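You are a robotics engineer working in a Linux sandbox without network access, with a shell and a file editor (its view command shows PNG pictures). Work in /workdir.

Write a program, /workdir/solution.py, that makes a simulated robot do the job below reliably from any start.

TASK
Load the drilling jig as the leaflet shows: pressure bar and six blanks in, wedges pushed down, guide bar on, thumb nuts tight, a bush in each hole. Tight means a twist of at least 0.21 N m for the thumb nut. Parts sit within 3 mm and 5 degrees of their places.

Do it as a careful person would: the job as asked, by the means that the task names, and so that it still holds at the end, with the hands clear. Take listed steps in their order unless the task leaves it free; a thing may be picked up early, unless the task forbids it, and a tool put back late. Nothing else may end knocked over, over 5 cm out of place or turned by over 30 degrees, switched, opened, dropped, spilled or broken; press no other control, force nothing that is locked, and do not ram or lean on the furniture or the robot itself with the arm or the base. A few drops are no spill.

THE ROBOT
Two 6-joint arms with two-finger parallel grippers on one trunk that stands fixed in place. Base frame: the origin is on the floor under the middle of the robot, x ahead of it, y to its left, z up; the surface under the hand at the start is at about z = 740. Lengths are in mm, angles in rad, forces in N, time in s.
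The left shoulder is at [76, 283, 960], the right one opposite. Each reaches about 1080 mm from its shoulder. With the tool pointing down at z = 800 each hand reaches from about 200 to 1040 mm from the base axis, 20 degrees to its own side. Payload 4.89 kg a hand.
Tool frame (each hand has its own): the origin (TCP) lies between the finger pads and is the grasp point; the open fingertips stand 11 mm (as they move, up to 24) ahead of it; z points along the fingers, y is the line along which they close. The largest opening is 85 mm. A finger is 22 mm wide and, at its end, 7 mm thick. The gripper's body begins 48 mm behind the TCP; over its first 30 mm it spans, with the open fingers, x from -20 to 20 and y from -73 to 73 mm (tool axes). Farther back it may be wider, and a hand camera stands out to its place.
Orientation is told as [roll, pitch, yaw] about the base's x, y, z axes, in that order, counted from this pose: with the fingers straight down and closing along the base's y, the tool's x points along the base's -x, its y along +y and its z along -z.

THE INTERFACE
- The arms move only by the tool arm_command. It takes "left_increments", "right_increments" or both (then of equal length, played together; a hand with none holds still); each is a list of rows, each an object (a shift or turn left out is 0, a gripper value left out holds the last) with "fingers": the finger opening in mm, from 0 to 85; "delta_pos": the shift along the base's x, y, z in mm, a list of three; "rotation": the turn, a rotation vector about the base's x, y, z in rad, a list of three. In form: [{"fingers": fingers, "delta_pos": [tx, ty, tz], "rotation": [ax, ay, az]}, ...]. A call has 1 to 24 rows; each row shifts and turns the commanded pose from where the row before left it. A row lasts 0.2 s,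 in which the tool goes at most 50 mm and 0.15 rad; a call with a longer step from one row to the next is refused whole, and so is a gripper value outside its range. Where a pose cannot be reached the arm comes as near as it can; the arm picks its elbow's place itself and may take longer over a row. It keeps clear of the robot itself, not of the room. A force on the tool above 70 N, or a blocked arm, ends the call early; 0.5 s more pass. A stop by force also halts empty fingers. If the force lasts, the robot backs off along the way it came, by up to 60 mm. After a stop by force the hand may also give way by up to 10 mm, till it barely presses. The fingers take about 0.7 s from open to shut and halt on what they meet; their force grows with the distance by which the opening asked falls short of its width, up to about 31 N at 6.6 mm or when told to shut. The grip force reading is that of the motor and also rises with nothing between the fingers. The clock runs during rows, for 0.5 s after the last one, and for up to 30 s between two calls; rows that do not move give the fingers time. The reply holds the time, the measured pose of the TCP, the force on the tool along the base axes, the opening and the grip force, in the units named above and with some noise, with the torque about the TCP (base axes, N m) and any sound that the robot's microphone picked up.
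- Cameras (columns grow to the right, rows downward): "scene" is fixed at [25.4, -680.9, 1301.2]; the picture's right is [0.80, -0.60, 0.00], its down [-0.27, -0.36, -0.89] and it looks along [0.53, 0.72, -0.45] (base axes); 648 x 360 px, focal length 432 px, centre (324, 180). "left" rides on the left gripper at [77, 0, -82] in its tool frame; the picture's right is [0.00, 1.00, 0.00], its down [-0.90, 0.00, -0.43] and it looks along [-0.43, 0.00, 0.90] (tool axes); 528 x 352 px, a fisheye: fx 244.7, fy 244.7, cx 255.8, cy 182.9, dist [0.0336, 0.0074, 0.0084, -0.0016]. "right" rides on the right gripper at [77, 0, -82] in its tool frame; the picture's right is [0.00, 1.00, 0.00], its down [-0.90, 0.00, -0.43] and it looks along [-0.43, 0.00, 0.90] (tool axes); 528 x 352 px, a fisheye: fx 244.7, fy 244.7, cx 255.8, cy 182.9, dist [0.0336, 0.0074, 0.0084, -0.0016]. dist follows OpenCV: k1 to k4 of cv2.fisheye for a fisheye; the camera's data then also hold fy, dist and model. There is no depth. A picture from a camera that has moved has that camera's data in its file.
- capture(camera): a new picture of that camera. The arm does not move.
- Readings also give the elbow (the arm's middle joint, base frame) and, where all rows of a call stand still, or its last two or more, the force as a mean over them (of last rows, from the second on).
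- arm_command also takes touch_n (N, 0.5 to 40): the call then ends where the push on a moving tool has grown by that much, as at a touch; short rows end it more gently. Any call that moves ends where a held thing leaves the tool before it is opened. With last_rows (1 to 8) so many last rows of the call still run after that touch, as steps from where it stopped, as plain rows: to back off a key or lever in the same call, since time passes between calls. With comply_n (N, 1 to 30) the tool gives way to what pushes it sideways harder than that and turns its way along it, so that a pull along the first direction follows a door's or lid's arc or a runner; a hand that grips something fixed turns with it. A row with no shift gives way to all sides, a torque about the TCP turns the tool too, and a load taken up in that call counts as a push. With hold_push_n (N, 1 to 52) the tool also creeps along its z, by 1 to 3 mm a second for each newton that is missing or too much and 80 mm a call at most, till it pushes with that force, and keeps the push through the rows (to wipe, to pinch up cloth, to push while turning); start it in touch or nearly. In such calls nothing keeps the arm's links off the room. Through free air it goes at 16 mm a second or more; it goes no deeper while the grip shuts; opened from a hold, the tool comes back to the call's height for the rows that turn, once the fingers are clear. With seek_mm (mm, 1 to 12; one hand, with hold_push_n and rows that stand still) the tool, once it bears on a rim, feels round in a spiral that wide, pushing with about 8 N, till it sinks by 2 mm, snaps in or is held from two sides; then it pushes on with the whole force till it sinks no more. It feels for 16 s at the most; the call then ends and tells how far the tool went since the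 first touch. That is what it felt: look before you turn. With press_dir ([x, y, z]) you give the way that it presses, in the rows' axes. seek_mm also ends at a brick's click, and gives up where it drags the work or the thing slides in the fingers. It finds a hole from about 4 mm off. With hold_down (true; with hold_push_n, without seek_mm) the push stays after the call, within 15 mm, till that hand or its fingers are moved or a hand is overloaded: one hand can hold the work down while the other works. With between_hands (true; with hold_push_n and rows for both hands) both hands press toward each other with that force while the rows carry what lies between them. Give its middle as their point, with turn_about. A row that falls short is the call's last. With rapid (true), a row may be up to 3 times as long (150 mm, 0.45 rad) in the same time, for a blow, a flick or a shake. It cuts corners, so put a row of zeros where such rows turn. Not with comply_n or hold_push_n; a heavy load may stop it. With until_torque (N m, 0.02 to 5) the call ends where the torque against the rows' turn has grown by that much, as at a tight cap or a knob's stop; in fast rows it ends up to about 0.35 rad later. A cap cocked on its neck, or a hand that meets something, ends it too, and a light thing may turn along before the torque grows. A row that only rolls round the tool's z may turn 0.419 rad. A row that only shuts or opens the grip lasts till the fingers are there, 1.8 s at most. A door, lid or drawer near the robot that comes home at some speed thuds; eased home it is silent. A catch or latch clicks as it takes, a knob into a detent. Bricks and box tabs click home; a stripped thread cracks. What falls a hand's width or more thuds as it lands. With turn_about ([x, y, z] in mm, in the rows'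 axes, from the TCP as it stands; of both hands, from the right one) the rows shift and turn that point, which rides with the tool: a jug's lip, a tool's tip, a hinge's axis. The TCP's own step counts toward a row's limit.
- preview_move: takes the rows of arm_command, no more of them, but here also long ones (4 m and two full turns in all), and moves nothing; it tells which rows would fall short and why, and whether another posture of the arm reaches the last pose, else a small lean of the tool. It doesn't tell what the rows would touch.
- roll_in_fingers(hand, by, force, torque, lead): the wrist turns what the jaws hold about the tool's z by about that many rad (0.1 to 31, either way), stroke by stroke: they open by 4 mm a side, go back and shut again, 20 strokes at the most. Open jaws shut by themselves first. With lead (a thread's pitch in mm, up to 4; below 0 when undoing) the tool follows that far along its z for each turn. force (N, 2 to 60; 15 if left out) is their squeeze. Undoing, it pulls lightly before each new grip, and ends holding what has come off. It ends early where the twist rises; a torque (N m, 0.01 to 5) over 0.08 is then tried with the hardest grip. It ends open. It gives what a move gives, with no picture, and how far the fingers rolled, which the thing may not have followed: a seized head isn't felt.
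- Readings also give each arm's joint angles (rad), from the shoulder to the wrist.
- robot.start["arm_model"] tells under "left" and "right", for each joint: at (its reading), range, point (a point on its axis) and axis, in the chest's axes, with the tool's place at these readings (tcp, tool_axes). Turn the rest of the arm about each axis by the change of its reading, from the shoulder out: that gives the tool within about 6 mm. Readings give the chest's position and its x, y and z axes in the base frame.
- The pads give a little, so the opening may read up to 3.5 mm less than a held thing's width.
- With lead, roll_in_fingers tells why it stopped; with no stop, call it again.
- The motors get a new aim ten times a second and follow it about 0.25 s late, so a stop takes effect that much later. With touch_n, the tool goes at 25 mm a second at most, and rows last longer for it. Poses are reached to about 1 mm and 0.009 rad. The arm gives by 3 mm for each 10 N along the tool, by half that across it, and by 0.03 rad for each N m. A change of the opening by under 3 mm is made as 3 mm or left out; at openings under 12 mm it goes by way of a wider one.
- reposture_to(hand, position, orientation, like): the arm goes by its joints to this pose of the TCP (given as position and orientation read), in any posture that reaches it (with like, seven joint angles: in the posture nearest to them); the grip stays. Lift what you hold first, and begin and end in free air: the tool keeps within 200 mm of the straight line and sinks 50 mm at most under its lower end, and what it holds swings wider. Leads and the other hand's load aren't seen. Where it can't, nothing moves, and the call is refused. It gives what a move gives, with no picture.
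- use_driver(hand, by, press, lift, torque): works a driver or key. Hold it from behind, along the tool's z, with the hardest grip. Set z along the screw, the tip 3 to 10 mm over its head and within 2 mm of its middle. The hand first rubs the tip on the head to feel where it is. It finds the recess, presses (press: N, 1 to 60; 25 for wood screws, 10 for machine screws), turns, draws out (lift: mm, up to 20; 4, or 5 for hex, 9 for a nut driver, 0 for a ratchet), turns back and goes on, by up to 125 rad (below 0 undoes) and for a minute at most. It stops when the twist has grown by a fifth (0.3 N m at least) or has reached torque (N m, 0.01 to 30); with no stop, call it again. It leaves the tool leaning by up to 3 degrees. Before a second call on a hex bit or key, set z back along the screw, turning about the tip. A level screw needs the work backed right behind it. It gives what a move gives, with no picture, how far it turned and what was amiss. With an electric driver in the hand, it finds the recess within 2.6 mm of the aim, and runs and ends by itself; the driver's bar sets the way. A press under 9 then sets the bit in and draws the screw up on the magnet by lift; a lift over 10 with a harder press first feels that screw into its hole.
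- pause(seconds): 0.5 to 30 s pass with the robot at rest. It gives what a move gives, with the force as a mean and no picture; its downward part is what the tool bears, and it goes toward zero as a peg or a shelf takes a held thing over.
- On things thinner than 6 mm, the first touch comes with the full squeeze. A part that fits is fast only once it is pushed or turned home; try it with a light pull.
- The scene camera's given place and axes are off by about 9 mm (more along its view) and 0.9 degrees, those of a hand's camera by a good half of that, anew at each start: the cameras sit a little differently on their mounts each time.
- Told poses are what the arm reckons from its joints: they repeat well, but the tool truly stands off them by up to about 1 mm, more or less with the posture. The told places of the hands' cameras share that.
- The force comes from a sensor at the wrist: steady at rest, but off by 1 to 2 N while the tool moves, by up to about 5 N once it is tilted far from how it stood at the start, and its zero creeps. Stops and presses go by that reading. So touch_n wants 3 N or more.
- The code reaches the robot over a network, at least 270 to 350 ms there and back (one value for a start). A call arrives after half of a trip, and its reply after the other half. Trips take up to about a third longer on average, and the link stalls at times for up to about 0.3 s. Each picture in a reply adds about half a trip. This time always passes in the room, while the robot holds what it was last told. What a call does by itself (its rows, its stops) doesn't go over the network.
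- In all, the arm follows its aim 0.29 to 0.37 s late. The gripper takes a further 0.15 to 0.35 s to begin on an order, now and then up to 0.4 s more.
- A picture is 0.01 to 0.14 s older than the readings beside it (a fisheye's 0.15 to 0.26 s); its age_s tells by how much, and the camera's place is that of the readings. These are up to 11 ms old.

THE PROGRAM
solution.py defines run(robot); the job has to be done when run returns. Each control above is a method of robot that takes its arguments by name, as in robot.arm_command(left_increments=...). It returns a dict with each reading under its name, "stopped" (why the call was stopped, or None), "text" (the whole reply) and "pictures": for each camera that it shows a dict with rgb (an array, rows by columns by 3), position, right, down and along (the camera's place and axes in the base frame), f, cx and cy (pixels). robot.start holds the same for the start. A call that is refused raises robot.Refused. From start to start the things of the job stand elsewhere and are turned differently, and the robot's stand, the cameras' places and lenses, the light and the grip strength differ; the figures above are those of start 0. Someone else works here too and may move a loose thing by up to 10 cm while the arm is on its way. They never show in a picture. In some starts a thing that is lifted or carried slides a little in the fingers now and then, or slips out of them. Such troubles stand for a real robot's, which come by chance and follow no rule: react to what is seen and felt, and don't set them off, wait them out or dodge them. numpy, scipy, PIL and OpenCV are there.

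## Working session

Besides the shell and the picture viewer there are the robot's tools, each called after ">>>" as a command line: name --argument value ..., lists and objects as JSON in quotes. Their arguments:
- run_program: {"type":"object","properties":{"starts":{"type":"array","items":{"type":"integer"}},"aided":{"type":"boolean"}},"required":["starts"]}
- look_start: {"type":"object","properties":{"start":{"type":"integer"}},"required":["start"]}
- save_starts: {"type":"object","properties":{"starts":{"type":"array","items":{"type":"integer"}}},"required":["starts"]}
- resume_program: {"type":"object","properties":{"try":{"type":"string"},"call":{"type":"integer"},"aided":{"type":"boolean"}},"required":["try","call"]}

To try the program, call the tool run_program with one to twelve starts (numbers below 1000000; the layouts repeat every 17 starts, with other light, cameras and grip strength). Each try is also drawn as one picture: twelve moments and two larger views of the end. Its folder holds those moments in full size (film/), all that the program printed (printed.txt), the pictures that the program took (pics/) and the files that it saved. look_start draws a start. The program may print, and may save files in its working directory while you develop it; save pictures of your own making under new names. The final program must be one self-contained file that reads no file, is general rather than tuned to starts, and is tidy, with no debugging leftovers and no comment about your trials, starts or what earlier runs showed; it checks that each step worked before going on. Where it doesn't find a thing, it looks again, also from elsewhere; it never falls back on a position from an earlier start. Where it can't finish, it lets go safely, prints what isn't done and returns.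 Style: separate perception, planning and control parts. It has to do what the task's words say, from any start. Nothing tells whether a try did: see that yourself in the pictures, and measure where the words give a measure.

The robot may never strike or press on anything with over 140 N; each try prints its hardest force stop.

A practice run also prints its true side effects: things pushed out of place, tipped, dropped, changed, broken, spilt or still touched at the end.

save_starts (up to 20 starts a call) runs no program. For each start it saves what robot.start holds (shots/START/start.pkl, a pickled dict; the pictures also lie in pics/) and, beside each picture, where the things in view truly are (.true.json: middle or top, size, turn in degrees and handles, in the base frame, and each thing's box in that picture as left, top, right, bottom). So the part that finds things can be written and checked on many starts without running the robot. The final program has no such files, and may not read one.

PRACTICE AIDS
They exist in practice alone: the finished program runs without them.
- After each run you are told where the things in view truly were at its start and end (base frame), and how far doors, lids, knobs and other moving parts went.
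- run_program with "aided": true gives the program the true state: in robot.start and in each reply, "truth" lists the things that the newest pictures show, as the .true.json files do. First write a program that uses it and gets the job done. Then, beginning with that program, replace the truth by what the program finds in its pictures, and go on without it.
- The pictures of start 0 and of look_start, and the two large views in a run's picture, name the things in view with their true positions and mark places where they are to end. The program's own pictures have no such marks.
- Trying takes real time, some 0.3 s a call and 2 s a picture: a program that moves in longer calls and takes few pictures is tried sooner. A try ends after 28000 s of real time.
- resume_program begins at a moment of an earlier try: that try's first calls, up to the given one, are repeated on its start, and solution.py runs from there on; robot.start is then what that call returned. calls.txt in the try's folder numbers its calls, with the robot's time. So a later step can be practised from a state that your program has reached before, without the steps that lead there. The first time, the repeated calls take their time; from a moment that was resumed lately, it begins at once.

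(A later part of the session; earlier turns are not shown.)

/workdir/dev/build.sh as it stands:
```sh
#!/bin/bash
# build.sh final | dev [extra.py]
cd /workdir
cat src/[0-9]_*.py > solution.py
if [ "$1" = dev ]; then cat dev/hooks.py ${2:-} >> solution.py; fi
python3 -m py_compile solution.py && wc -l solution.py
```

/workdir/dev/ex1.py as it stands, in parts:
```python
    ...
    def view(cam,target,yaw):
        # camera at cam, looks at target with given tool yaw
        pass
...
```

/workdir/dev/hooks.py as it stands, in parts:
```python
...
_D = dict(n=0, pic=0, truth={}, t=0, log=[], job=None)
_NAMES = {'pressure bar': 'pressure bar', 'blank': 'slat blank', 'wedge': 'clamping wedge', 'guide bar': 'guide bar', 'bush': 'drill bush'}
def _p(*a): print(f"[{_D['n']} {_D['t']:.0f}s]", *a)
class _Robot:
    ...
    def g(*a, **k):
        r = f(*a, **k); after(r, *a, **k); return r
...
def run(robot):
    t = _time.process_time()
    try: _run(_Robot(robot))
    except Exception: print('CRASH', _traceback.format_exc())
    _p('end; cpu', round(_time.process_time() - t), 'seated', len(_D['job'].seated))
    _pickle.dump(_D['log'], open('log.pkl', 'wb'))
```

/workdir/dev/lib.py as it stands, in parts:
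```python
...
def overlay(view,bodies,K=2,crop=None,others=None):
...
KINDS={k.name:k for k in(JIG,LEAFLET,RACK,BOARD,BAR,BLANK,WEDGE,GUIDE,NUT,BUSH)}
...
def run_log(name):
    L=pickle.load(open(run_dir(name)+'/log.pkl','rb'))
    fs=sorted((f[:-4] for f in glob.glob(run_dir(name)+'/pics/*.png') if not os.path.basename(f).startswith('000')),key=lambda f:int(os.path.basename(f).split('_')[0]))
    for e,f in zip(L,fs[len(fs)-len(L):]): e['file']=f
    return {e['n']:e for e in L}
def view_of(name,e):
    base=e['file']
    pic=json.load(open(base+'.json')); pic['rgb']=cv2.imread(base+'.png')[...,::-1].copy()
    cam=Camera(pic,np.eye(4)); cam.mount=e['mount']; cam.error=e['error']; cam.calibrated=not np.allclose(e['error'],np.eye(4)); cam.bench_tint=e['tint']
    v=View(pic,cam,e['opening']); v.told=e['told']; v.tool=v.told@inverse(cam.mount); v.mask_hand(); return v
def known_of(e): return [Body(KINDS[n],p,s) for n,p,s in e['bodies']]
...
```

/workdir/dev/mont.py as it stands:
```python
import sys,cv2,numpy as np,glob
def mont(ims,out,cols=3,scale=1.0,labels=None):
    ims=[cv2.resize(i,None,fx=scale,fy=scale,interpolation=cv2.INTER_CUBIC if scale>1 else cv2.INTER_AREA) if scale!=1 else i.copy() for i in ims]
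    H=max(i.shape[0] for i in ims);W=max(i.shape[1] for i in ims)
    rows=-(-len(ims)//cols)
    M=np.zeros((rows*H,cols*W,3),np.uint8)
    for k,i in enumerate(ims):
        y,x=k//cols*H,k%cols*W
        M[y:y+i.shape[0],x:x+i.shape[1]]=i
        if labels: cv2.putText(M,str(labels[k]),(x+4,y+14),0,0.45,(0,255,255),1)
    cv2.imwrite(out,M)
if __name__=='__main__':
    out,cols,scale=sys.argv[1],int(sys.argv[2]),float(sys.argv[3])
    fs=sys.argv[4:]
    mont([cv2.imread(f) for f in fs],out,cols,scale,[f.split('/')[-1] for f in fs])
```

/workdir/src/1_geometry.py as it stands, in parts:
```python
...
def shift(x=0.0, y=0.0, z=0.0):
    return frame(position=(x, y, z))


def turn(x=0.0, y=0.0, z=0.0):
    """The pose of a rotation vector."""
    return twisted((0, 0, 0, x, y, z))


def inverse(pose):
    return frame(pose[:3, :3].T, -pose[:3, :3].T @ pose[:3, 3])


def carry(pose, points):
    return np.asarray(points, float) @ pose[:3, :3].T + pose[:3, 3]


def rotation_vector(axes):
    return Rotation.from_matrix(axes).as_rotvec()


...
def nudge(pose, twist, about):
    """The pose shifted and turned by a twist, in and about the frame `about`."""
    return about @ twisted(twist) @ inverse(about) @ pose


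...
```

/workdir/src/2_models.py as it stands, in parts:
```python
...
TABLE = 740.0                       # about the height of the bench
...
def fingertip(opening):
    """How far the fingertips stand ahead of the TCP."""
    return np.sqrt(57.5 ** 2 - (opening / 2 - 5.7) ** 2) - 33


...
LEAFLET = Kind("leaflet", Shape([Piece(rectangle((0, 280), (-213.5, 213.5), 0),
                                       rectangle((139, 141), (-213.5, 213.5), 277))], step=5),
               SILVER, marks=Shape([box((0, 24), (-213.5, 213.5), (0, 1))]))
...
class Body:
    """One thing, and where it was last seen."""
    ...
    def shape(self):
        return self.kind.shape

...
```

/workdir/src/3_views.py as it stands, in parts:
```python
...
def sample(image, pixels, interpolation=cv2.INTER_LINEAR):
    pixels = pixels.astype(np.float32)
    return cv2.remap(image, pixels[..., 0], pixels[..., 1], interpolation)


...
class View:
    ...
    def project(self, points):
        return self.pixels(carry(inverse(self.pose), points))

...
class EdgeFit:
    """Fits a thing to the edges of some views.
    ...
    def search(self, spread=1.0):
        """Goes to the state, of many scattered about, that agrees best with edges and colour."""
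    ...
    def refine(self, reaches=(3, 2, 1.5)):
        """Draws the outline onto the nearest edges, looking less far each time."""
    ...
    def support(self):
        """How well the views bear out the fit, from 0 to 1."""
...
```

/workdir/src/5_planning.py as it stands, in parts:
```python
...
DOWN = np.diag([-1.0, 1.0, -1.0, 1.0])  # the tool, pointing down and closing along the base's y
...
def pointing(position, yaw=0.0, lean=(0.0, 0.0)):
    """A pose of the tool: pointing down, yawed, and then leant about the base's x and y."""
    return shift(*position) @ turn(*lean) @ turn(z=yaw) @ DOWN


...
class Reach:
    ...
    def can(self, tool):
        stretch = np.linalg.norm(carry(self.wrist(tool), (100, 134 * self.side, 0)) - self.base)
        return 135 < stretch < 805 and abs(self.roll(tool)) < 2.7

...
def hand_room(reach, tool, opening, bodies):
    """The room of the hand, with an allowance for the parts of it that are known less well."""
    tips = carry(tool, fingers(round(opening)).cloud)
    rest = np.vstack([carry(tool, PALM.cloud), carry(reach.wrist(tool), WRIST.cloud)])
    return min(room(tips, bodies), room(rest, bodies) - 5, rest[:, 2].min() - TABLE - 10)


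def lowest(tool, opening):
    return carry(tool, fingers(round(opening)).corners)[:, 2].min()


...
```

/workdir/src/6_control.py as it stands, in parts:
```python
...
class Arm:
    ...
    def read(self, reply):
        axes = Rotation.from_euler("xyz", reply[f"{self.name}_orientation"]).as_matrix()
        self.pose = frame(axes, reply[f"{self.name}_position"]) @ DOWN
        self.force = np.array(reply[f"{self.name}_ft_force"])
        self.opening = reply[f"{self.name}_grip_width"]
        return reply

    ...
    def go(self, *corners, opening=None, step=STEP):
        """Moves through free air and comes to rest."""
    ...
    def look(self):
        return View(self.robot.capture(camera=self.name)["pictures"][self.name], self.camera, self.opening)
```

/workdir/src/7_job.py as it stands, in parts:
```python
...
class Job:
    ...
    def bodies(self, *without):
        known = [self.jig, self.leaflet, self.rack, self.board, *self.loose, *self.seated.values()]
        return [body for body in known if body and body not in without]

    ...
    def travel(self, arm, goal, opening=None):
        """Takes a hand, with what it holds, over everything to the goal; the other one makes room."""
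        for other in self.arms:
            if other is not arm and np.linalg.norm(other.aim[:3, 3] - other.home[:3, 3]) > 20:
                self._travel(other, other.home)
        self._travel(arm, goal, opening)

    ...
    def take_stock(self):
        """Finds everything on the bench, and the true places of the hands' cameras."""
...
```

View /tmp/o.png

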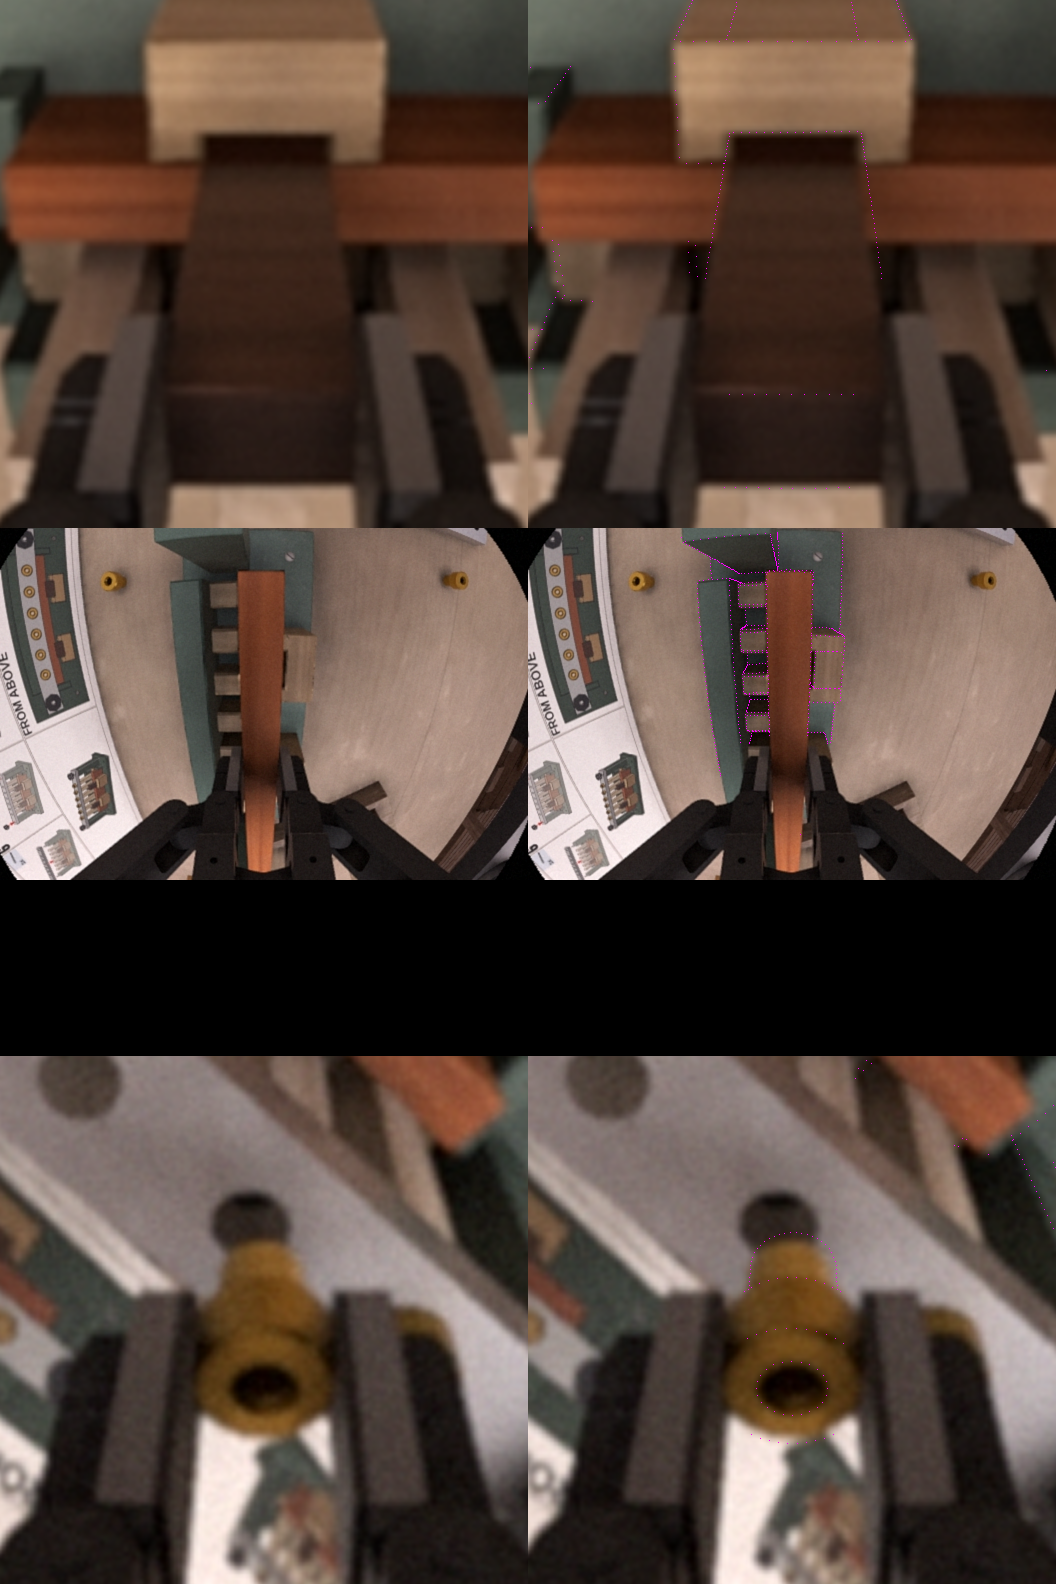

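```bash
cd /workdir; cat >> dev/lib.py <<'EOF'
NAMES={'pressure bar':'pressure bar','blank':'slat blank','wedge':'clamping wedge','guide bar':'guide bar','bush':'drill bush','thumb nut':'thumb nut'}
def truth_of(e,body):
    T=[t for t in e['truth'] if t['name']==NAMES.get(body.kind.name)]
    return min(T,key=lambda t:np.linalg.norm(body.middle-t['centre'])) if T else None
EOF
cat > /tmp/a.py <<'EOF'
exec(open('/workdir/dev/lib.py').read())
import collections
S=collections.defaultdict(list)
for name in ('021_start34','022_start35','022_start36','022_start37','022_start38'):
    L=run_log(name); prev=None
    for n,e in L.items():
        if e['held'] and not (prev and prev['held']):
            k,a,b,s=e['fits'][0]; A,B=Body(KINDS[k],a),Body(KINDS[k],b); t=truth_of(e,A); tool=e['told']@inverse(e['mount'])
            if t and np.linalg.norm(A.middle-t['centre'])<15:
                S[k].append(np.r_[(A.middle-t['centre'])@tool[:3,:3],(B.middle-t['centre'])@tool[:3,:3],t['tilt']])
        prev=e
for k,v in S.items():
    v=np.array(v); print(k,len(v),'prior/fit/tilt mean',v.mean(0),'std',v.std(0),'max',np.abs(v).max(0))
print(L[max(L)]['truth'][0])
EOF
python3 /tmp/a.py
```

```text
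pressure bar 10 prior/fit/tilt mean [-0.48 -0.33 -0.12 -0.43 -0.19  1.03  0.6 ] std [0.63 0.51 0.46 0.34 0.45 0.61 0.49] max [1.56 0.94 0.94 0.83 1.19 2.24 1.  ]
blank 24 prior/fit/tilt mean [ 0.03  0.05  0.06 -0.99 -0.07  0.87  0.17] std [0.5  0.4  0.31 0.38 0.3  0.45 0.37] max [0.9  0.79 0.63 1.59 0.64 1.7  1.  ]
wedge 9 prior/fit/tilt mean [ 0.16  0.04 -0.29 -0.16 -0.03 -0.25  0.44] std [0.45 0.48 0.36 1.53 0.45 0.75 0.5 ] max [0.73 0.91 0.95 4.   0.76 2.09 1.  ]
guide bar 1 prior/fit/tilt mean [-0.54  0.71  0.43 -0.7   0.64  0.21  0.  ] std [0. 0. 0. 0. 0. 0. 0.] max [0.54 0.71 0.43 0.7  0.64 0.21 0.  ]
bush 7 prior/fit/tilt mean [-0.12  0.17 -0.21 -0.61  0.18  0.14  0.57] std [0.31 0.29 0.27 0.71 0.26 0.52 1.05] max [0.52 0.73 0.61 1.32 0.64 0.74 3.  ]
{'name': 'pressure bar', 'centre': [616.0, -30.0, 785.0], 'size': [215.0, 18.0, 50.0], 'yaw': -90.0, 'tilt': 2, 'foot_top_z': [760.0, 811.0]}
```

```bash
cd /workdir; cat > /tmp/a.py <<'EOF'
exec(open('/workdir/dev/lib.py').read())
name='022_start36'; L=run_log(name); ims=[]
for n in (54,58,62,66,70,74):
    e=L[n]; v=view_of(name,e); k,a,b,s=e['fits'][0]; B=Body(KINDS[k],b); t=truth_of(e,B)
    print(n,t, 'tool',v.tool[:3,3],np.degrees(rotation_vector(v.tool[:3,:3]@DOWN[:3,:3]@turn(z=-np.pi/2)[:3,:3])),'fit',B.middle,np.degrees(np.arcsin(b[2,:2])))
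    if n in(54,58,66): ims.append(overlay(v,[B],3)[60:1056,500:1100])
mont(ims,'/tmp/o.png',3)
EOF
python3 /tmp/a.py && echo ok
```

```text
54 {'name': 'pressure bar', 'centre': [716.0, -82.0, 846.0], 'size': [215.0, 18.0, 50.0], 'yaw': 90.0, 'tilt': 0, 'foot_top_z': [821.0, 872.0]} tool [716.3  -93.64 880.27] [-0.1   0.16 -0.14] fit [715.86 -81.29 845.01] [1.09 0.09]
58 {'name': 'pressure bar', 'centre': [715.0, -82.0, 848.0], 'size': [215.0, 18.0, 50.0], 'yaw': 90.0, 'tilt': 2, 'foot_top_z': [819.0, 877.0]} tool [715.32 -93.01 882.53] [-1.19 -0.1   0.21] fit [714.89 -81.36 847.36] [-0.22 -0.18]
62 {'name': 'pressure bar', 'centre': [715.0, -82.0, 847.0], 'size': [215.0, 18.0, 50.0], 'yaw': 90.0, 'tilt': 4, 'foot_top_z': [815.0, 879.0]} tool [715.6  -92.69 881.41] [-0.97  0.21  0.18] fit [714.98 -80.96 847.18] [-1.09  0.13]
66 {'name': 'pressure bar', 'centre': [714.0, -83.0, 847.0], 'size': [215.0, 18.0, 50.0], 'yaw': 90.0, 'tilt': 6, 'foot_top_z': [811.0, 883.0]} tool [714.38 -93.38 881.72] [-0.06 -0.06  0.18] fit [713.85 -81.02 849.75] [-2.05 -0.15]
70 {'name': 'pressure bar', 'centre': [715.0, -85.0, 843.0], 'size': [215.0, 18.0, 50.0], 'yaw': 90.0, 'tilt': 6, 'foot_top_z': [808.0, 879.0]} tool [715.62 -96.09 878.14] [2.16 0.03 0.14] fit [715.   -82.62 846.97] [-0.94 -0.08]
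74 {'name': 'pressure bar', 'centre': [716.0, -84.0, 843.0], 'size': [215.0, 18.0, 50.0], 'yaw': 90.0, 'tilt': 7, 'foot_top_z': [806.0, 880.0]} tool [716.64 -94.72 877.42] [2.72 0.03 0.05] fit [716.06 -80.67 846.66] [-1.61 -0.07]
ok
```

View /tmp/o.png

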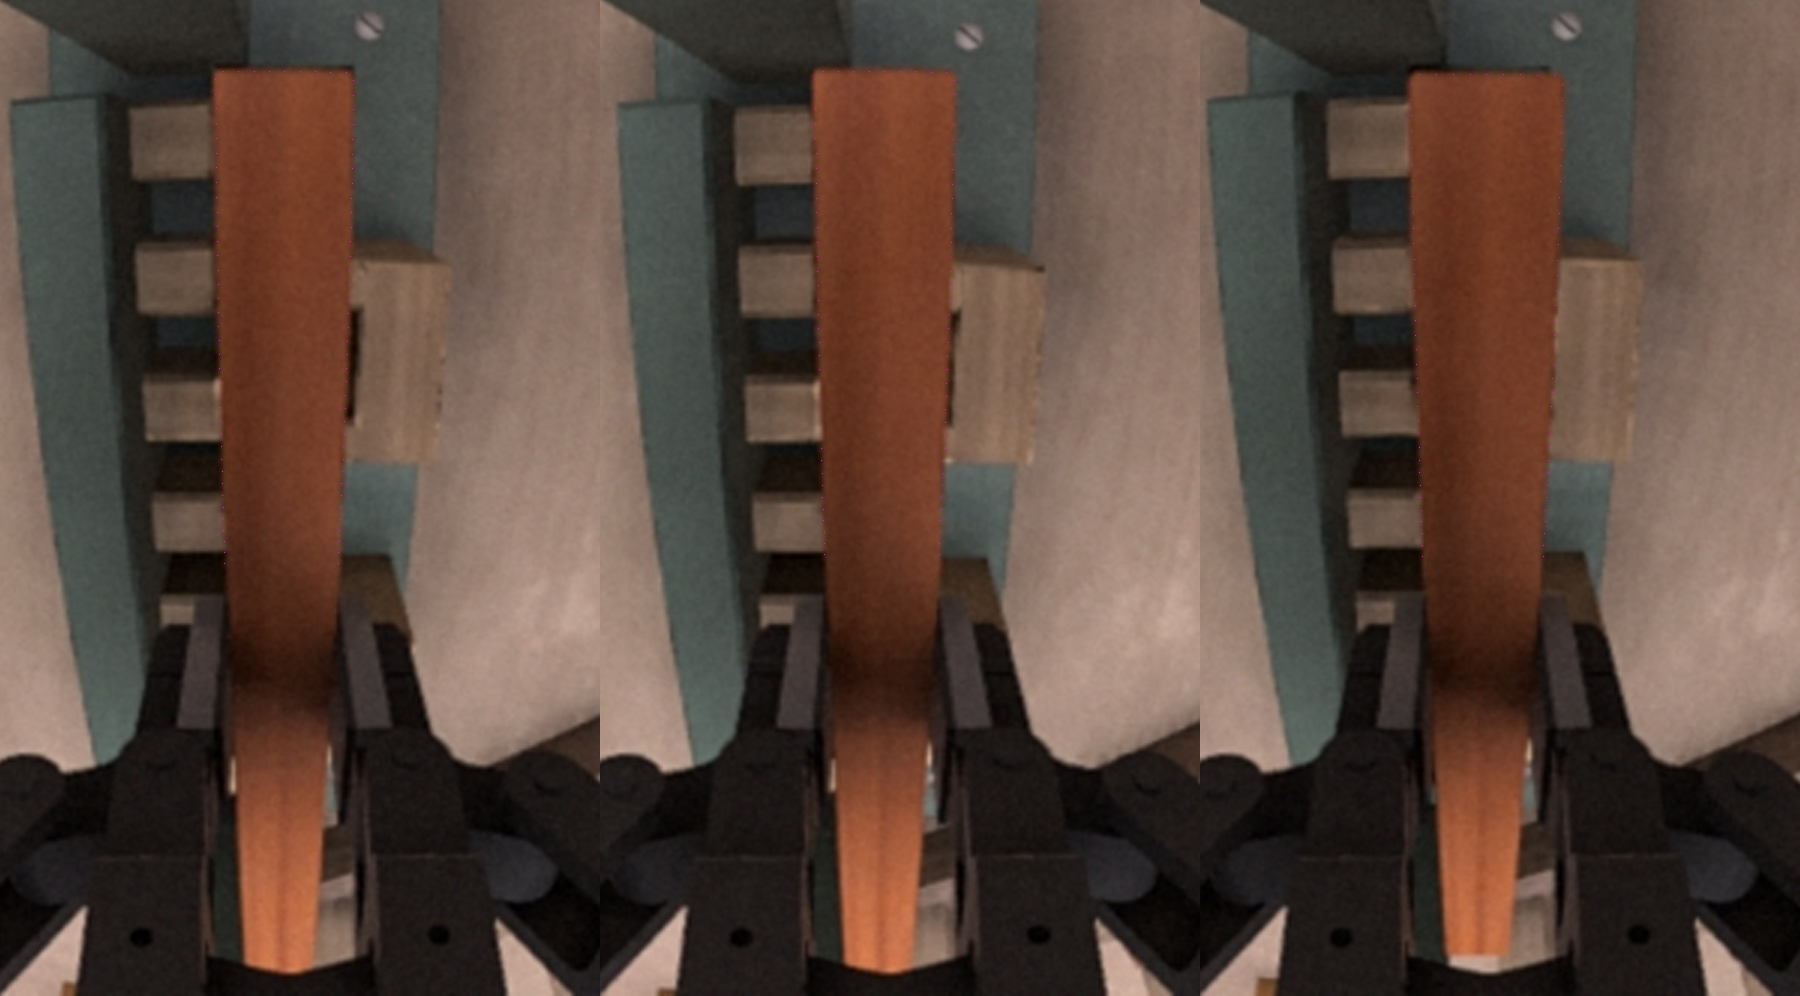

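```bash
cd /workdir; ls runs/022_start37/film; python3 -c "
import cv2
im=cv2.imread('runs/022_start37/film.png'); print(im.shape)
"; ls start0 start0/pics; ls looks* 2>/dev/null | head
```

```text
00_0s.png
01_47s.png
02_72s.png
03_110s.png
04_201s.png
05_258s.png
06_363s.png
07_449s.png
08_625s.png
09_1016s.png
10_1129s.png
11_1319s.png
(1000, 1280, 3)
start0:
pics

start0/pics:
000_left.json
000_left.png
000_right.json
000_right.png
000_scene.json
000_scene.png
```

View /workdir/runs/022_start37/film.png

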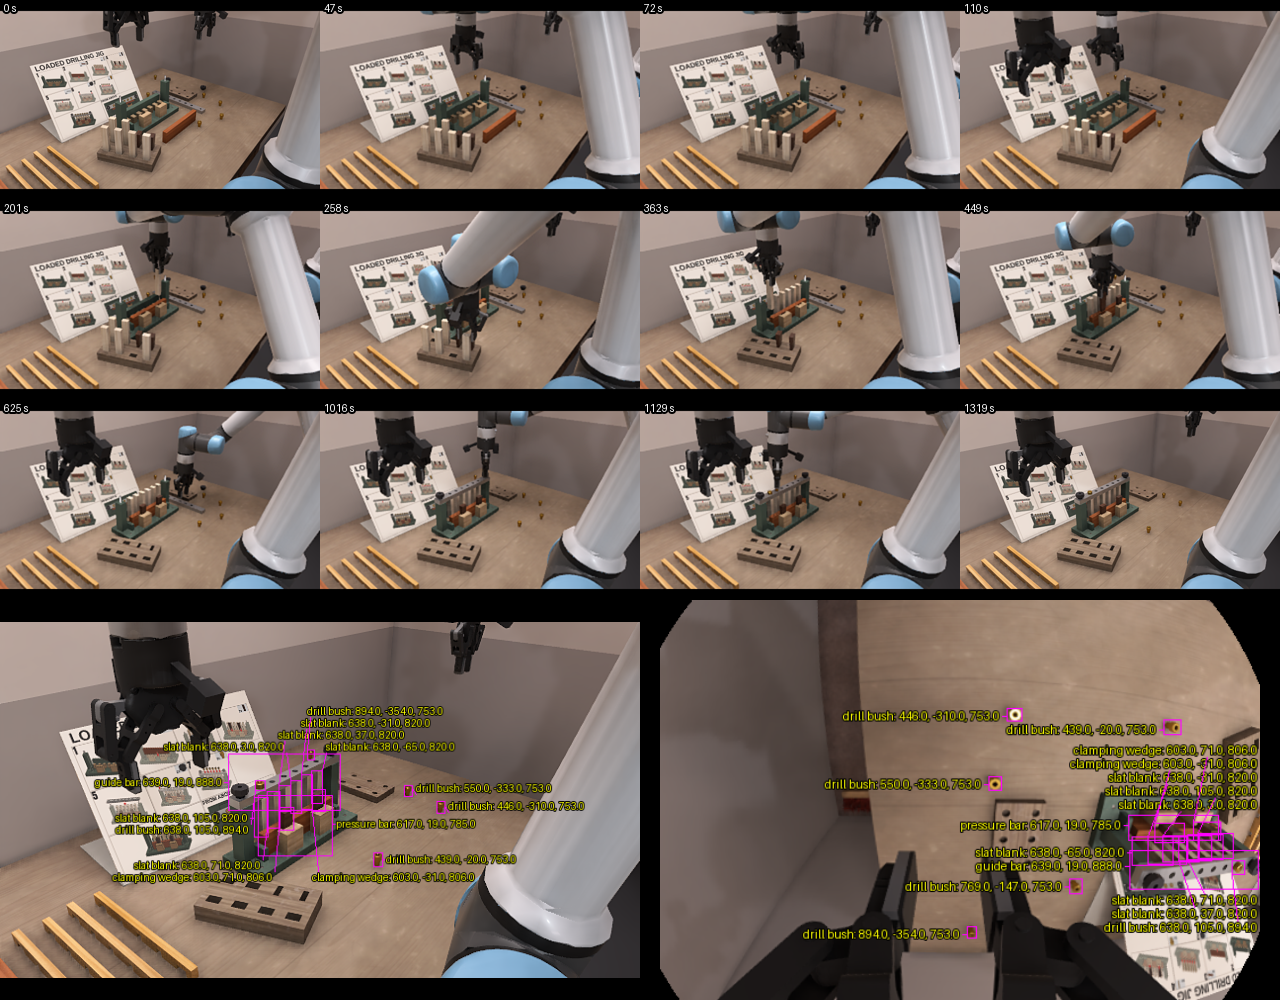

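```bash
cd /workdir; for d in runs/00[1-6]*; do echo $d $(ls $d/pics | grep png | wc -l); done; cat dev/ex1.py | cut -c1-220; cat > /tmp/a.py <<'EOF'
exec(open('/workdir/dev/lib.py').read())
for name in ('021_start34','022_start35','022_start37','022_start38'):
    L=run_log(name); last=None; print(name)
    for n,e in L.items():
        T=[t for t in e['truth'] if t['name'] in('clamping wedge','pressure bar') and t['foot_top_z'][0]>755 and t['foot_top_z'][0]<790]
        s=' | '.join(f"{t['name'][0]} {t['centre']} t{t['tilt']} {t['foot_top_z']}" for t in T)
        if s!=last and len(T)>1: print('  ',n,s.replace('.0',''))
        last=s
EOF
python3 /tmp/a.py | cut -c1-170 | head -50
```

```text
runs/002_start2 3
runs/003_start0 22
runs/004_start0 46
runs/005_start0 34
runs/006_start0 11
def run(robot):
    print([a for a in dir(robot) if not a.startswith('__')])
    e=Ex(robot)
    h='right'
    def view(cam,target,yaw):
        # camera at cam, looks at target with given tool yaw
        pass
    r=e.move(h,[600,-50,1050],rpy(0,0,0)); print(r['text'])
    r=e.shot(h); print(r['text'], r.keys())
    r=e.shot(h)
    for p,o in [([640,30,1000],(0,0,0)),([640,-40,950],(0,0,0)),([640,100,950],(0,0,0)),([680,30,960],(0,0.3,0)),
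                ([600,30,960],(0,-0.3,0)),([680,30,1000],(0,-0.5,0)),([700,-40,940],(0,-0.5,0)),([700,100,940],(0,-0.5,0)),([720,-40,1010],(0,-0.5,0)),([720,100,1010],(0,-0.5,0)),
                ([620,30,950],(0,0,1.2)),([620,30,950],(0,0,0)),([620,30,950],(0,0,-1.2)),([640,30,880+40],(0,0.3,0)),([600,-200,900],(0,0,0)),([620,-330,850],(0,0,0)),([480,-120,830],(0,0,0))]:
        e.move(h,p,rpy(*o)); robot.pause(seconds=0.5); e.shot(h)
    e.save()
021_start34
   166 p [616, 20, 785] t3 [760, 811] | c [603, -31, 810] t1 [770, 850]
   179 p [616, 20, 785] t3 [760, 811] | c [603, -31, 807] t1 [767, 847] | c [603, 71, 808] t1 [768, 848]
   216 p [617, 19, 785] t3 [760, 811] | c [603, -31, 806] t1 [766, 846] | c [603, 70, 806] t1 [766, 846]
   237 p [617, 19, 785] t2 [760, 810] | c [603, -31, 807] t3 [766, 847] | c [603, 71, 807] t3 [766, 847]
022_start35
   186 p [714, -30, 785] t0 [760, 810] | c [406, -101, 822] t5 [782, 863]
   204 p [715, -30, 785] t2 [760, 811] | c [702, -81, 822] t2 [782, 863]
   218 p [716, -30, 786] t4 [760, 811] | c [703, 21, 811] t0 [771, 851] | c [703, -81, 810] t0 [770, 850]
022_start37
   156 p [616, 19, 786] t4 [760, 811] | c [603, -31, 807] t1 [767, 847]
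   178 p [616, 19, 785] t3 [760, 811] | c [603, -31, 807] t1 [767, 847] | c [603, 71, 806] t0 [766, 846]
   191 p [616, 19, 785] t3 [760, 811] | c [603, -31, 806] t1 [766, 846] | c [603, 71, 806] t1 [766, 847]
   203 p [616, 19, 785] t3 [760, 811] | c [603, -31, 806] t1 [766, 846] | c [603, 71, 806] t1 [766, 846]
   215 p [617, 19, 785] t3 [760, 811] | c [603, -31, 806] t1 [766, 846] | c [603, 71, 806] t1 [766, 847]
   227 p [617, 19, 785] t3 [760, 811] | c [603, -31, 806] t1 [766, 846] | c [603, 71, 806] t1 [766, 846]
022_start38
   175 p [616, -30, 785] t1 [760, 810] | c [602, -81, 820] t1 [780, 860]
   188 p [616, -30, 785] t2 [760, 811] | c [603, 21, 811] t2 [771, 852] | c [602, -80, 814] t2 [774, 855]
```

```bash
cd /workdir; ls runs/003_start0/pics/*.png | tr '\n' ' ' | sed 's#runs/003_start0/pics/##g'; python3 dev/mont.py /tmp/o.png 2 1.5 $(ls runs/003_start0/pics/*.png | sed -n 11,14p)
```

```text
000_left.png 000_right.png 000_scene.png 002_right.png 003_right.png 007_right.png 010_right.png 014_right.png 017_right.png 021_right.png 025_right.png 028_right.png 032_right.png 035_right.png 039_right.png 043_right.png 047_right.png 050_right.png 054_right.png 058_right.png 061_right.png 065_right.png 
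```

View /tmp/o.png

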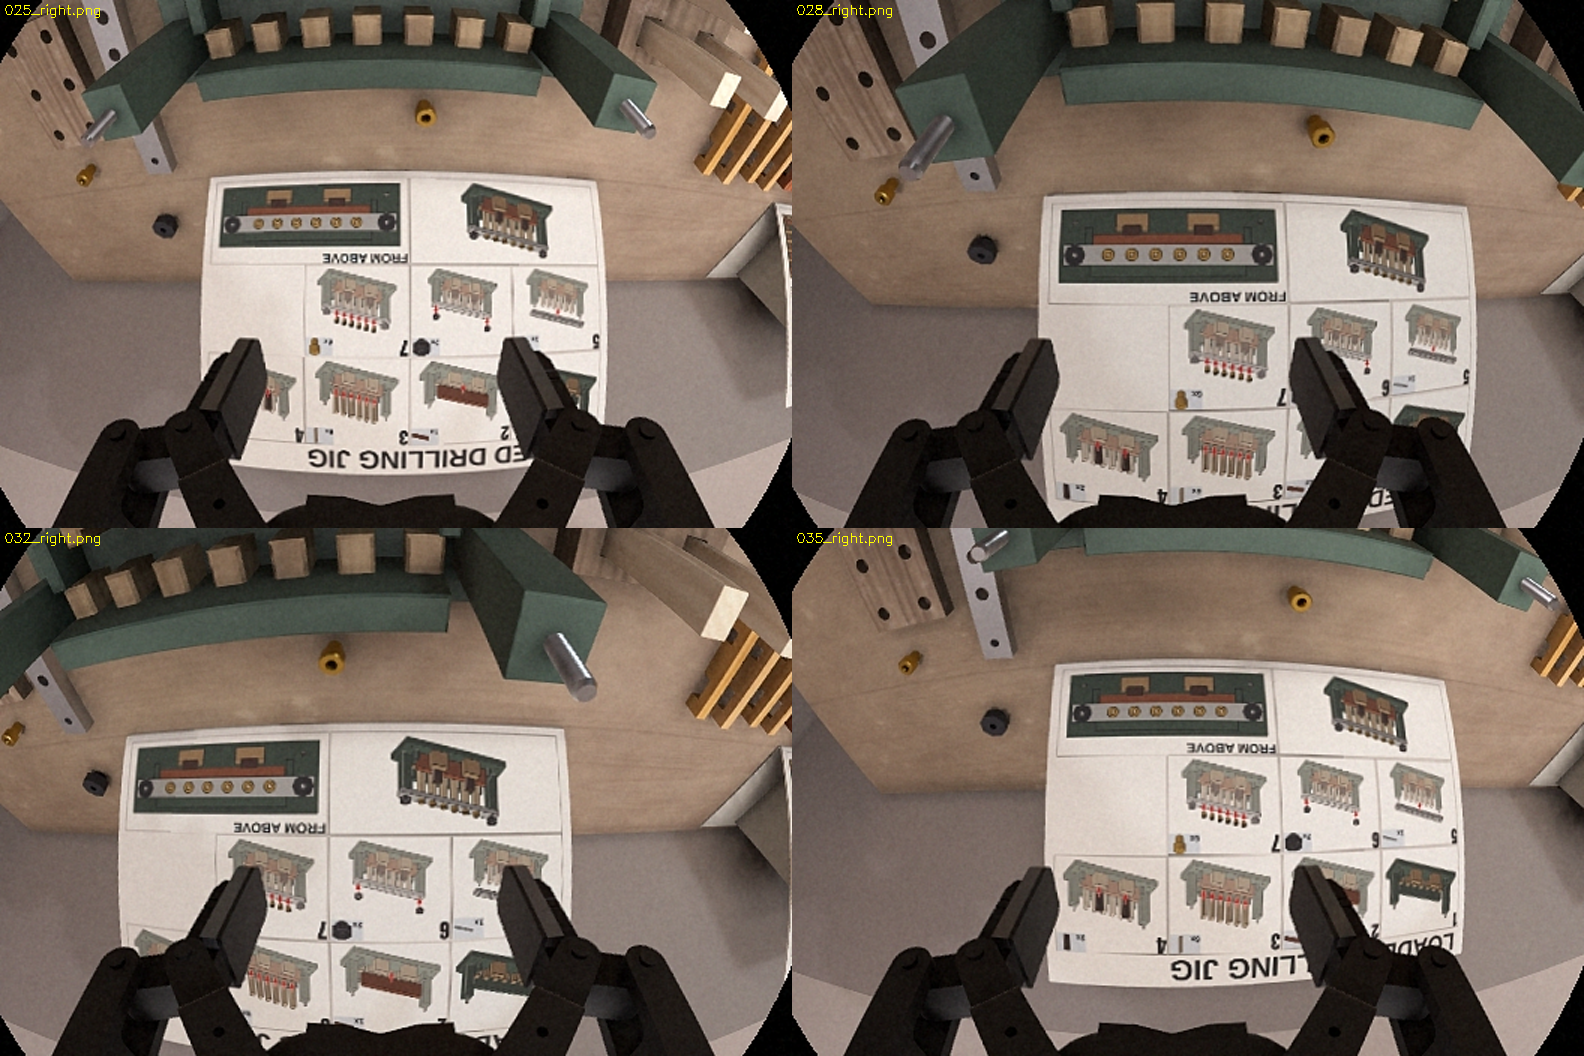

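```bash
cd /workdir; python3 - <<'EOF'
h=open('dev/hooks.py').read()
h=h.replace('''def _p(*a): print(f"[{_D['n']} {_D['t']:.0f}s]", *a)''','''_F = open('log.txt', 'w')
def _p(*a): _F.write(f"[{_D['n']} {_D['t']:.0f}s] " + ' '.join(map(str, a)) + '\\n'); _F.flush()
_print = print
def print(*a):
    _p('PRINT', *a); _D['prints'] = _D.get('prints', 0) + 1
    if _D['prints'] < 8: _print(_D['n'], *a)''')
h=h.replace('''    _p('end; cpu',''','''    print('end; cpu',''')
open('dev/hooks.py','w').write(h)
EOF
cat > dev/ex20.py <<'EOF'
def _work(self):
    self.take_stock()
    arm=self.right; self.travel(arm, pointing((600,0,1050)), 0)
    for (v,u) in ((110,62),(-110,62)):
        target=carry(self.leaflet.pose,(u*0.449,v,u*0.893))
        poses=[]
        for yaw in (1.57,-1.57,1.0,-1.0):
            best=None
            for lean in (0,-0.2,-0.4,-0.6):
              for lx in (0,0.3,-0.3):
                for d in range(70,150,5):
                  for el in (0.5,0.7,0.9):
                    tool=pointing((0,0,0),yaw,(lx,lean)); eye=target+d*np.array([-np.cos(el),0,np.sin(el)])
                    tool[:3,3]=eye-carry(tool,arm.camera.mount[:3,3])
                    c=carry(inverse(tool@arm.camera.mount),target)
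                    if abs(c[0]/c[2])>0.7 or not -0.4<c[1]/c[2]<0.1 or (best and d/np.cos(el-0.46)>=best[0]): continue
                    if arm.reach.can(tool) and lowest(tool,0)>TABLE+12 and hand_room(arm.reach,tool,0,self.bodies())>10: best=(d/np.cos(el-0.46),tool)
            if best:
                _p('pose',best[0]); self.travel(arm,best[1]); arm.look()
                for k in range(3):
                    arm.go(shift(-0.7*k,1.3*k+1,1.1*k+1)@best[1]); arm.look()
Job.work=_work
EOF
dev/build.sh dev dev/ex20.py
```

```text
1554 solution.py
```

>>> run_program --starts '[34]' --aided true

```text
start 34: the program ran to its end; ended at 258 s after 114 calls; force stops 0; side effects: none; picture: runs/023_start34/film.png
truly, at the start (base frame, mm): pressure bar middle [468.0, 87.0, 765.0], turned 129.0 degrees; guide bar middle [622.0, -196.0, 748.0], turned -4.0 degrees; slat blank middle [474.0, 284.0, 806.0], turned -88.0 degrees; slat blank middle [522.0, 286.0, 806.0], turned -88.0 degrees; slat blank middle [570.0, 288.0, 806.0], turned -88.0 degrees; slat blank middle [618.0, 290.0, 806.0], turned -88.0 degrees; slat blank middle [572.0, 232.0, 806.0], turned -88.0 degrees; slat blank middle [620.0, 234.0, 806.0], turned -88.0 degrees; clamping wedge middle [476.0, 228.0, 786.0], turned -88.0 degrees; clamping wedge middle [524.0, 230.0, 786.0], turned -88.0 degrees; drill bush middle [439.0, -156.0, 753.0], turned 138.0 degrees; drill bush middle [489.0, -317.0, 753.0], turned -161.0 degrees; drill bush middle [448.0, -48.0, 753.0], turned -61.0 degrees; drill bush middle [471.0, -99.0, 753.0], turned -25.0 degrees; drill bush middle [722.0, 66.0, 753.0], turned -86.0 degrees; drill bush middle [762.0, -309.0, 753.0], turned -112.0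 degrees
truly, at the end (base frame, mm): pressure bar middle [468.0, 87.0, 765.0], turned 129.0 degrees; guide bar middle [622.0, -196.0, 748.0], turned -4.0 degrees; slat blank middle [474.0, 284.0, 806.0], turned -88.0 degrees; slat blank middle [522.0, 286.0, 806.0], turned -88.0 degrees; slat blank middle [570.0, 288.0, 806.0], turned -88.0 degrees; slat blank middle [618.0, 290.0, 806.0], turned -88.0 degrees; slat blank middle [572.0, 232.0, 806.0], turned -88.0 degrees; slat blank middle [620.0, 234.0, 806.0], turned -88.0 degrees; clamping wedge middle [476.0, 228.0, 786.0], turned -88.0 degrees; clamping wedge middle [524.0, 230.0, 786.0], turned -88.0 degrees; drill bush middle [439.0, -156.0, 753.0], turned 138.0 degrees; drill bush middle [489.0, -317.0, 753.0], turned -161.0 degrees; drill bush middle [448.0, -48.0, 753.0], turned -61.0 degrees; drill bush middle [471.0, -99.0, 753.0], turned -25.0 degrees; drill bush middle [722.0, 66.0, 753.0], turned -86.0 degrees; drill bush middle [762.0, -309.0, 753.0], turned -112.0 degrees
114 end; cpu 64 seated 0
```

```bash
cd /workdir; grep pose runs/023_start34/log.txt; cat > /tmp/a.py <<'EOF'
exec(open('/workdir/dev/lib.py').read())
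name='023_start34'; L=run_log(name); E=[e for n,e in L.items() if n>47]
leaf=[b for b in known_of(E[0]) if b.kind is LEAFLET][0]
def rect(e,v0,w,h=80,p=0.125):
    v=view_of(name,e); a,b=np.meshgrid(np.arange(v0+w/2,v0-w/2,-p),np.arange(10+h,10,-p))
    P=carry(leaf.pose,np.dstack([b*0.449,a,b*0.893]))
    return sample(v.rgb[...,::-1].astype(np.float32),v.project(P),cv2.INTER_CUBIC)
out=[]
for grp,(v0,w) in ((E[:len(E)//2],(100,120)),(E[len(E)//2:],(-100,200))):
    ims=[rect(e,v0,w) for e in grp]; g=lambda i:cv2.GaussianBlur(i.mean(2),(0,0),2)
    acc=[ims[0]]
    for im in ims[1:]:
        try:
            cc,W=cv2.findTransformECC(g(ims[0]),g(im),np.eye(3,dtype=np.float32),cv2.MOTION_HOMOGRAPHY,(3,60,1e-6))
            print(round(cc,3),end=' ')
            if cc>0.97: acc.append(cv2.warpPerspective(im,W,im.shape[1::-1],flags=cv2.INTER_LINEAR+cv2.WARP_INVERSE_MAP,borderMode=cv2.BORDER_REPLICATE))
        except cv2.error: pass
    m=np.mean(acc,0); m=m+1.0*(m-cv2.GaussianBlur(m,(0,0),4)); m=255*(np.clip(m,0,255)/255)**0.7; out.append(m.astype(np.uint8))
cv2.imwrite('/tmp/leaf0.png',out[0]); cv2.imwrite('/tmp/leaf1.png',out[1])
mont(out,'/tmp/o.png',1)
EOF
python3 /tmp/a.py && echo ok
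```

```text
[49 142s] pose 143.68583699237078
[58 156s] pose 138.98355000540923
[67 172s] pose 115.0920613732668
[76 187s] pose 121.58032360892912
[85 203s] pose 121.58032360892912
[94 219s] pose 125.10006671007261
[103 235s] pose 115.0920613732668
0.998 0.997 0.998 0.887 0.886 0.881 0.883 0.816 0.829 0.838 0.849 0.003 0.003 0.994 0.786 0.787 0.79 0.791 0.816 0.803 0.802 0.802 0.735 0.738 0.74 0.742 ok
```

View /tmp/o.png

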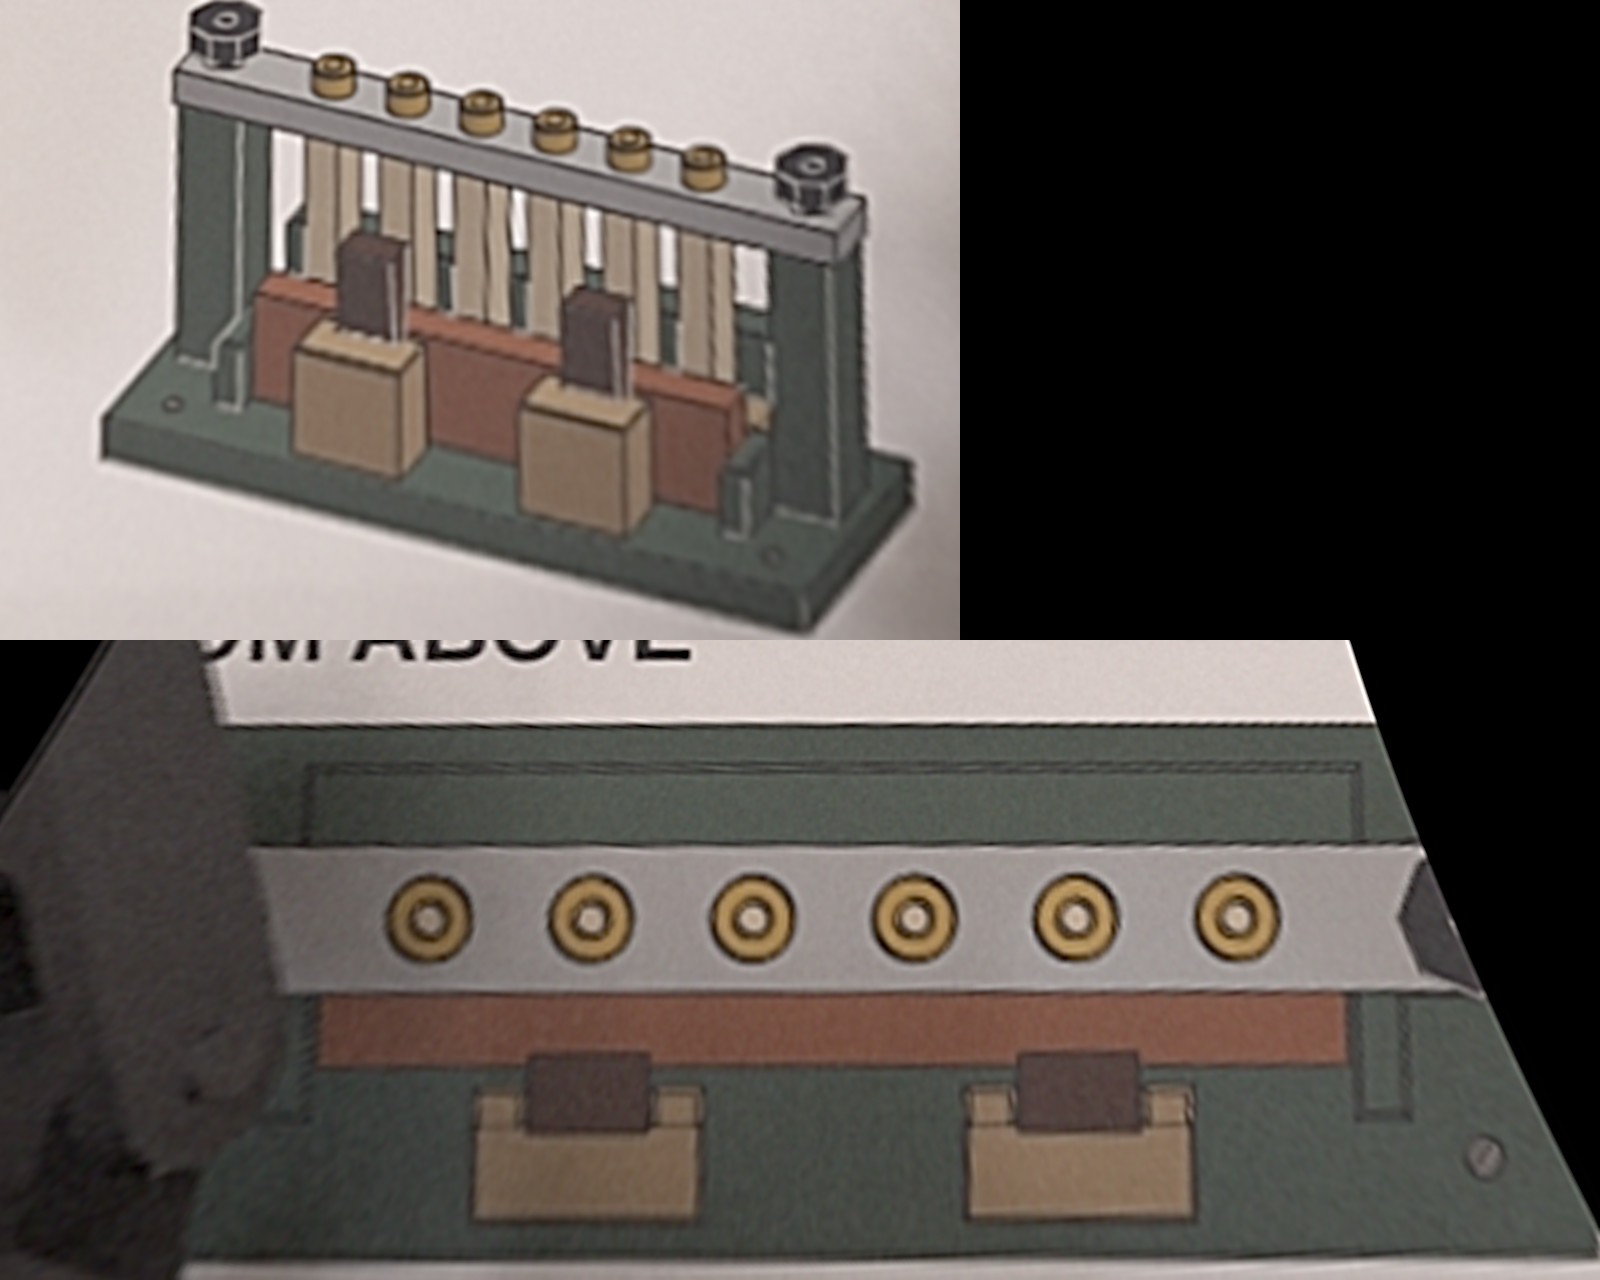

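```bash
cd /workdir; cat > /tmp/a.py <<'EOF'
exec(open('/workdir/dev/lib.py').read())
import collections
S=collections.defaultdict(list)
def fh(kind,held,view,others,doubt):
    pads = shift(z=fingertip(view.opening) - 8)
    fit = EdgeFit(kind, [view], lambda values, view: inverse(view.pose) @ view.tool @ nudge(held, values, pads), doubt, others)
    s0=fit.support(); fit.search(1.5).search(0.4).refine()
    return fit.values,s0,fit.support()
for name in ('021_start34','022_start35','022_start36','022_start37','022_start38'):
    L=run_log(name); prev=None
    for n,e in L.items():
        if e['held'] and not (prev and prev['held']) and n<(100 if '36' in name else 400):
            k,a,b,s=e['fits'][0]; A=Body(KINDS[k],a); t=truth_of(e,A); v=view_of(name,e)
            if k=='thumb nut' or (t and np.linalg.norm(A.middle-t['centre'])<15):
                val,s0,s1=fh(A.kind,e['held'][1],v,known_of(e),(0.25,0.25,2.0,0.004,0.015,0.004))
                S[k].append(np.r_[val[:3],np.degrees(val[4]),s0,s1])
        prev=e
for k,v in S.items():
    v=np.array(v); print(k,len(v),'mean',v.mean(0),'std',v.std(0),'max',np.abs(v).max(0))
print(np.array(S['wedge']))
EOF
python3 /tmp/a.py
```

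```text
pressure bar 6 mean [ 0.08  0.02  1.31 -0.2   0.58  0.72] std [0.09 0.3  0.77 0.4  0.08 0.04] max [0.25 0.42 2.38 0.66 0.68 0.77]
blank 24 mean [-0.07 -0.06 -0.09 -0.36  0.7   0.74] std [0.02 0.14 0.6  0.24 0.07 0.05] max [0.1  0.26 1.65 1.05 0.81 0.83]
wedge 9 mean [-0.03 -0.05 -0.11 -0.65  0.41  0.49] std [0.01 0.06 0.3  0.35 0.08 0.06] max [0.05 0.14 0.78 1.04 0.54 0.56]
guide bar 1 mean [-0.12  0.04 -0.1  -0.22  0.74  0.75] std [0. 0. 0. 0. 0. 0.] max [0.12 0.04 0.1  0.22 0.74 0.75]
thumb nut 2 mean [ 0.04  0.03 -0.19 -0.16  0.5   0.5 ] std [0.03 0.01 0.09 0.04 0.02 0.02] max [0.06 0.03 0.28 0.2  0.52 0.52]
bush 7 mean [-0.    0.02  0.14 -0.2   0.53  0.53] std [0.01 0.02 0.36 0.2  0.08 0.09] max [0.02 0.05 0.74 0.39 0.61 0.61]
[[-0.   -0.04 -0.1   0.19  0.54  0.55]
 [-0.03 -0.08 -0.4  -1.04  0.31  0.46]
 [-0.01 -0.11 -0.04 -0.85  0.45  0.53]
 [-0.02 -0.1   0.1  -0.75  0.53  0.56]
 [-0.04 -0.14 -0.78 -0.89  0.32  0.4 ]
 [-0.03  0.03  0.06 -0.62  0.34  0.39]
 [-0.02 -0.02  0.36 -0.64  0.38  0.45]
 [-0.03 -0.09 -0.15 -0.38  0.42  0.51]
 [-0.05  0.06 -0.09 -0.9   0.44  0.56]]
```

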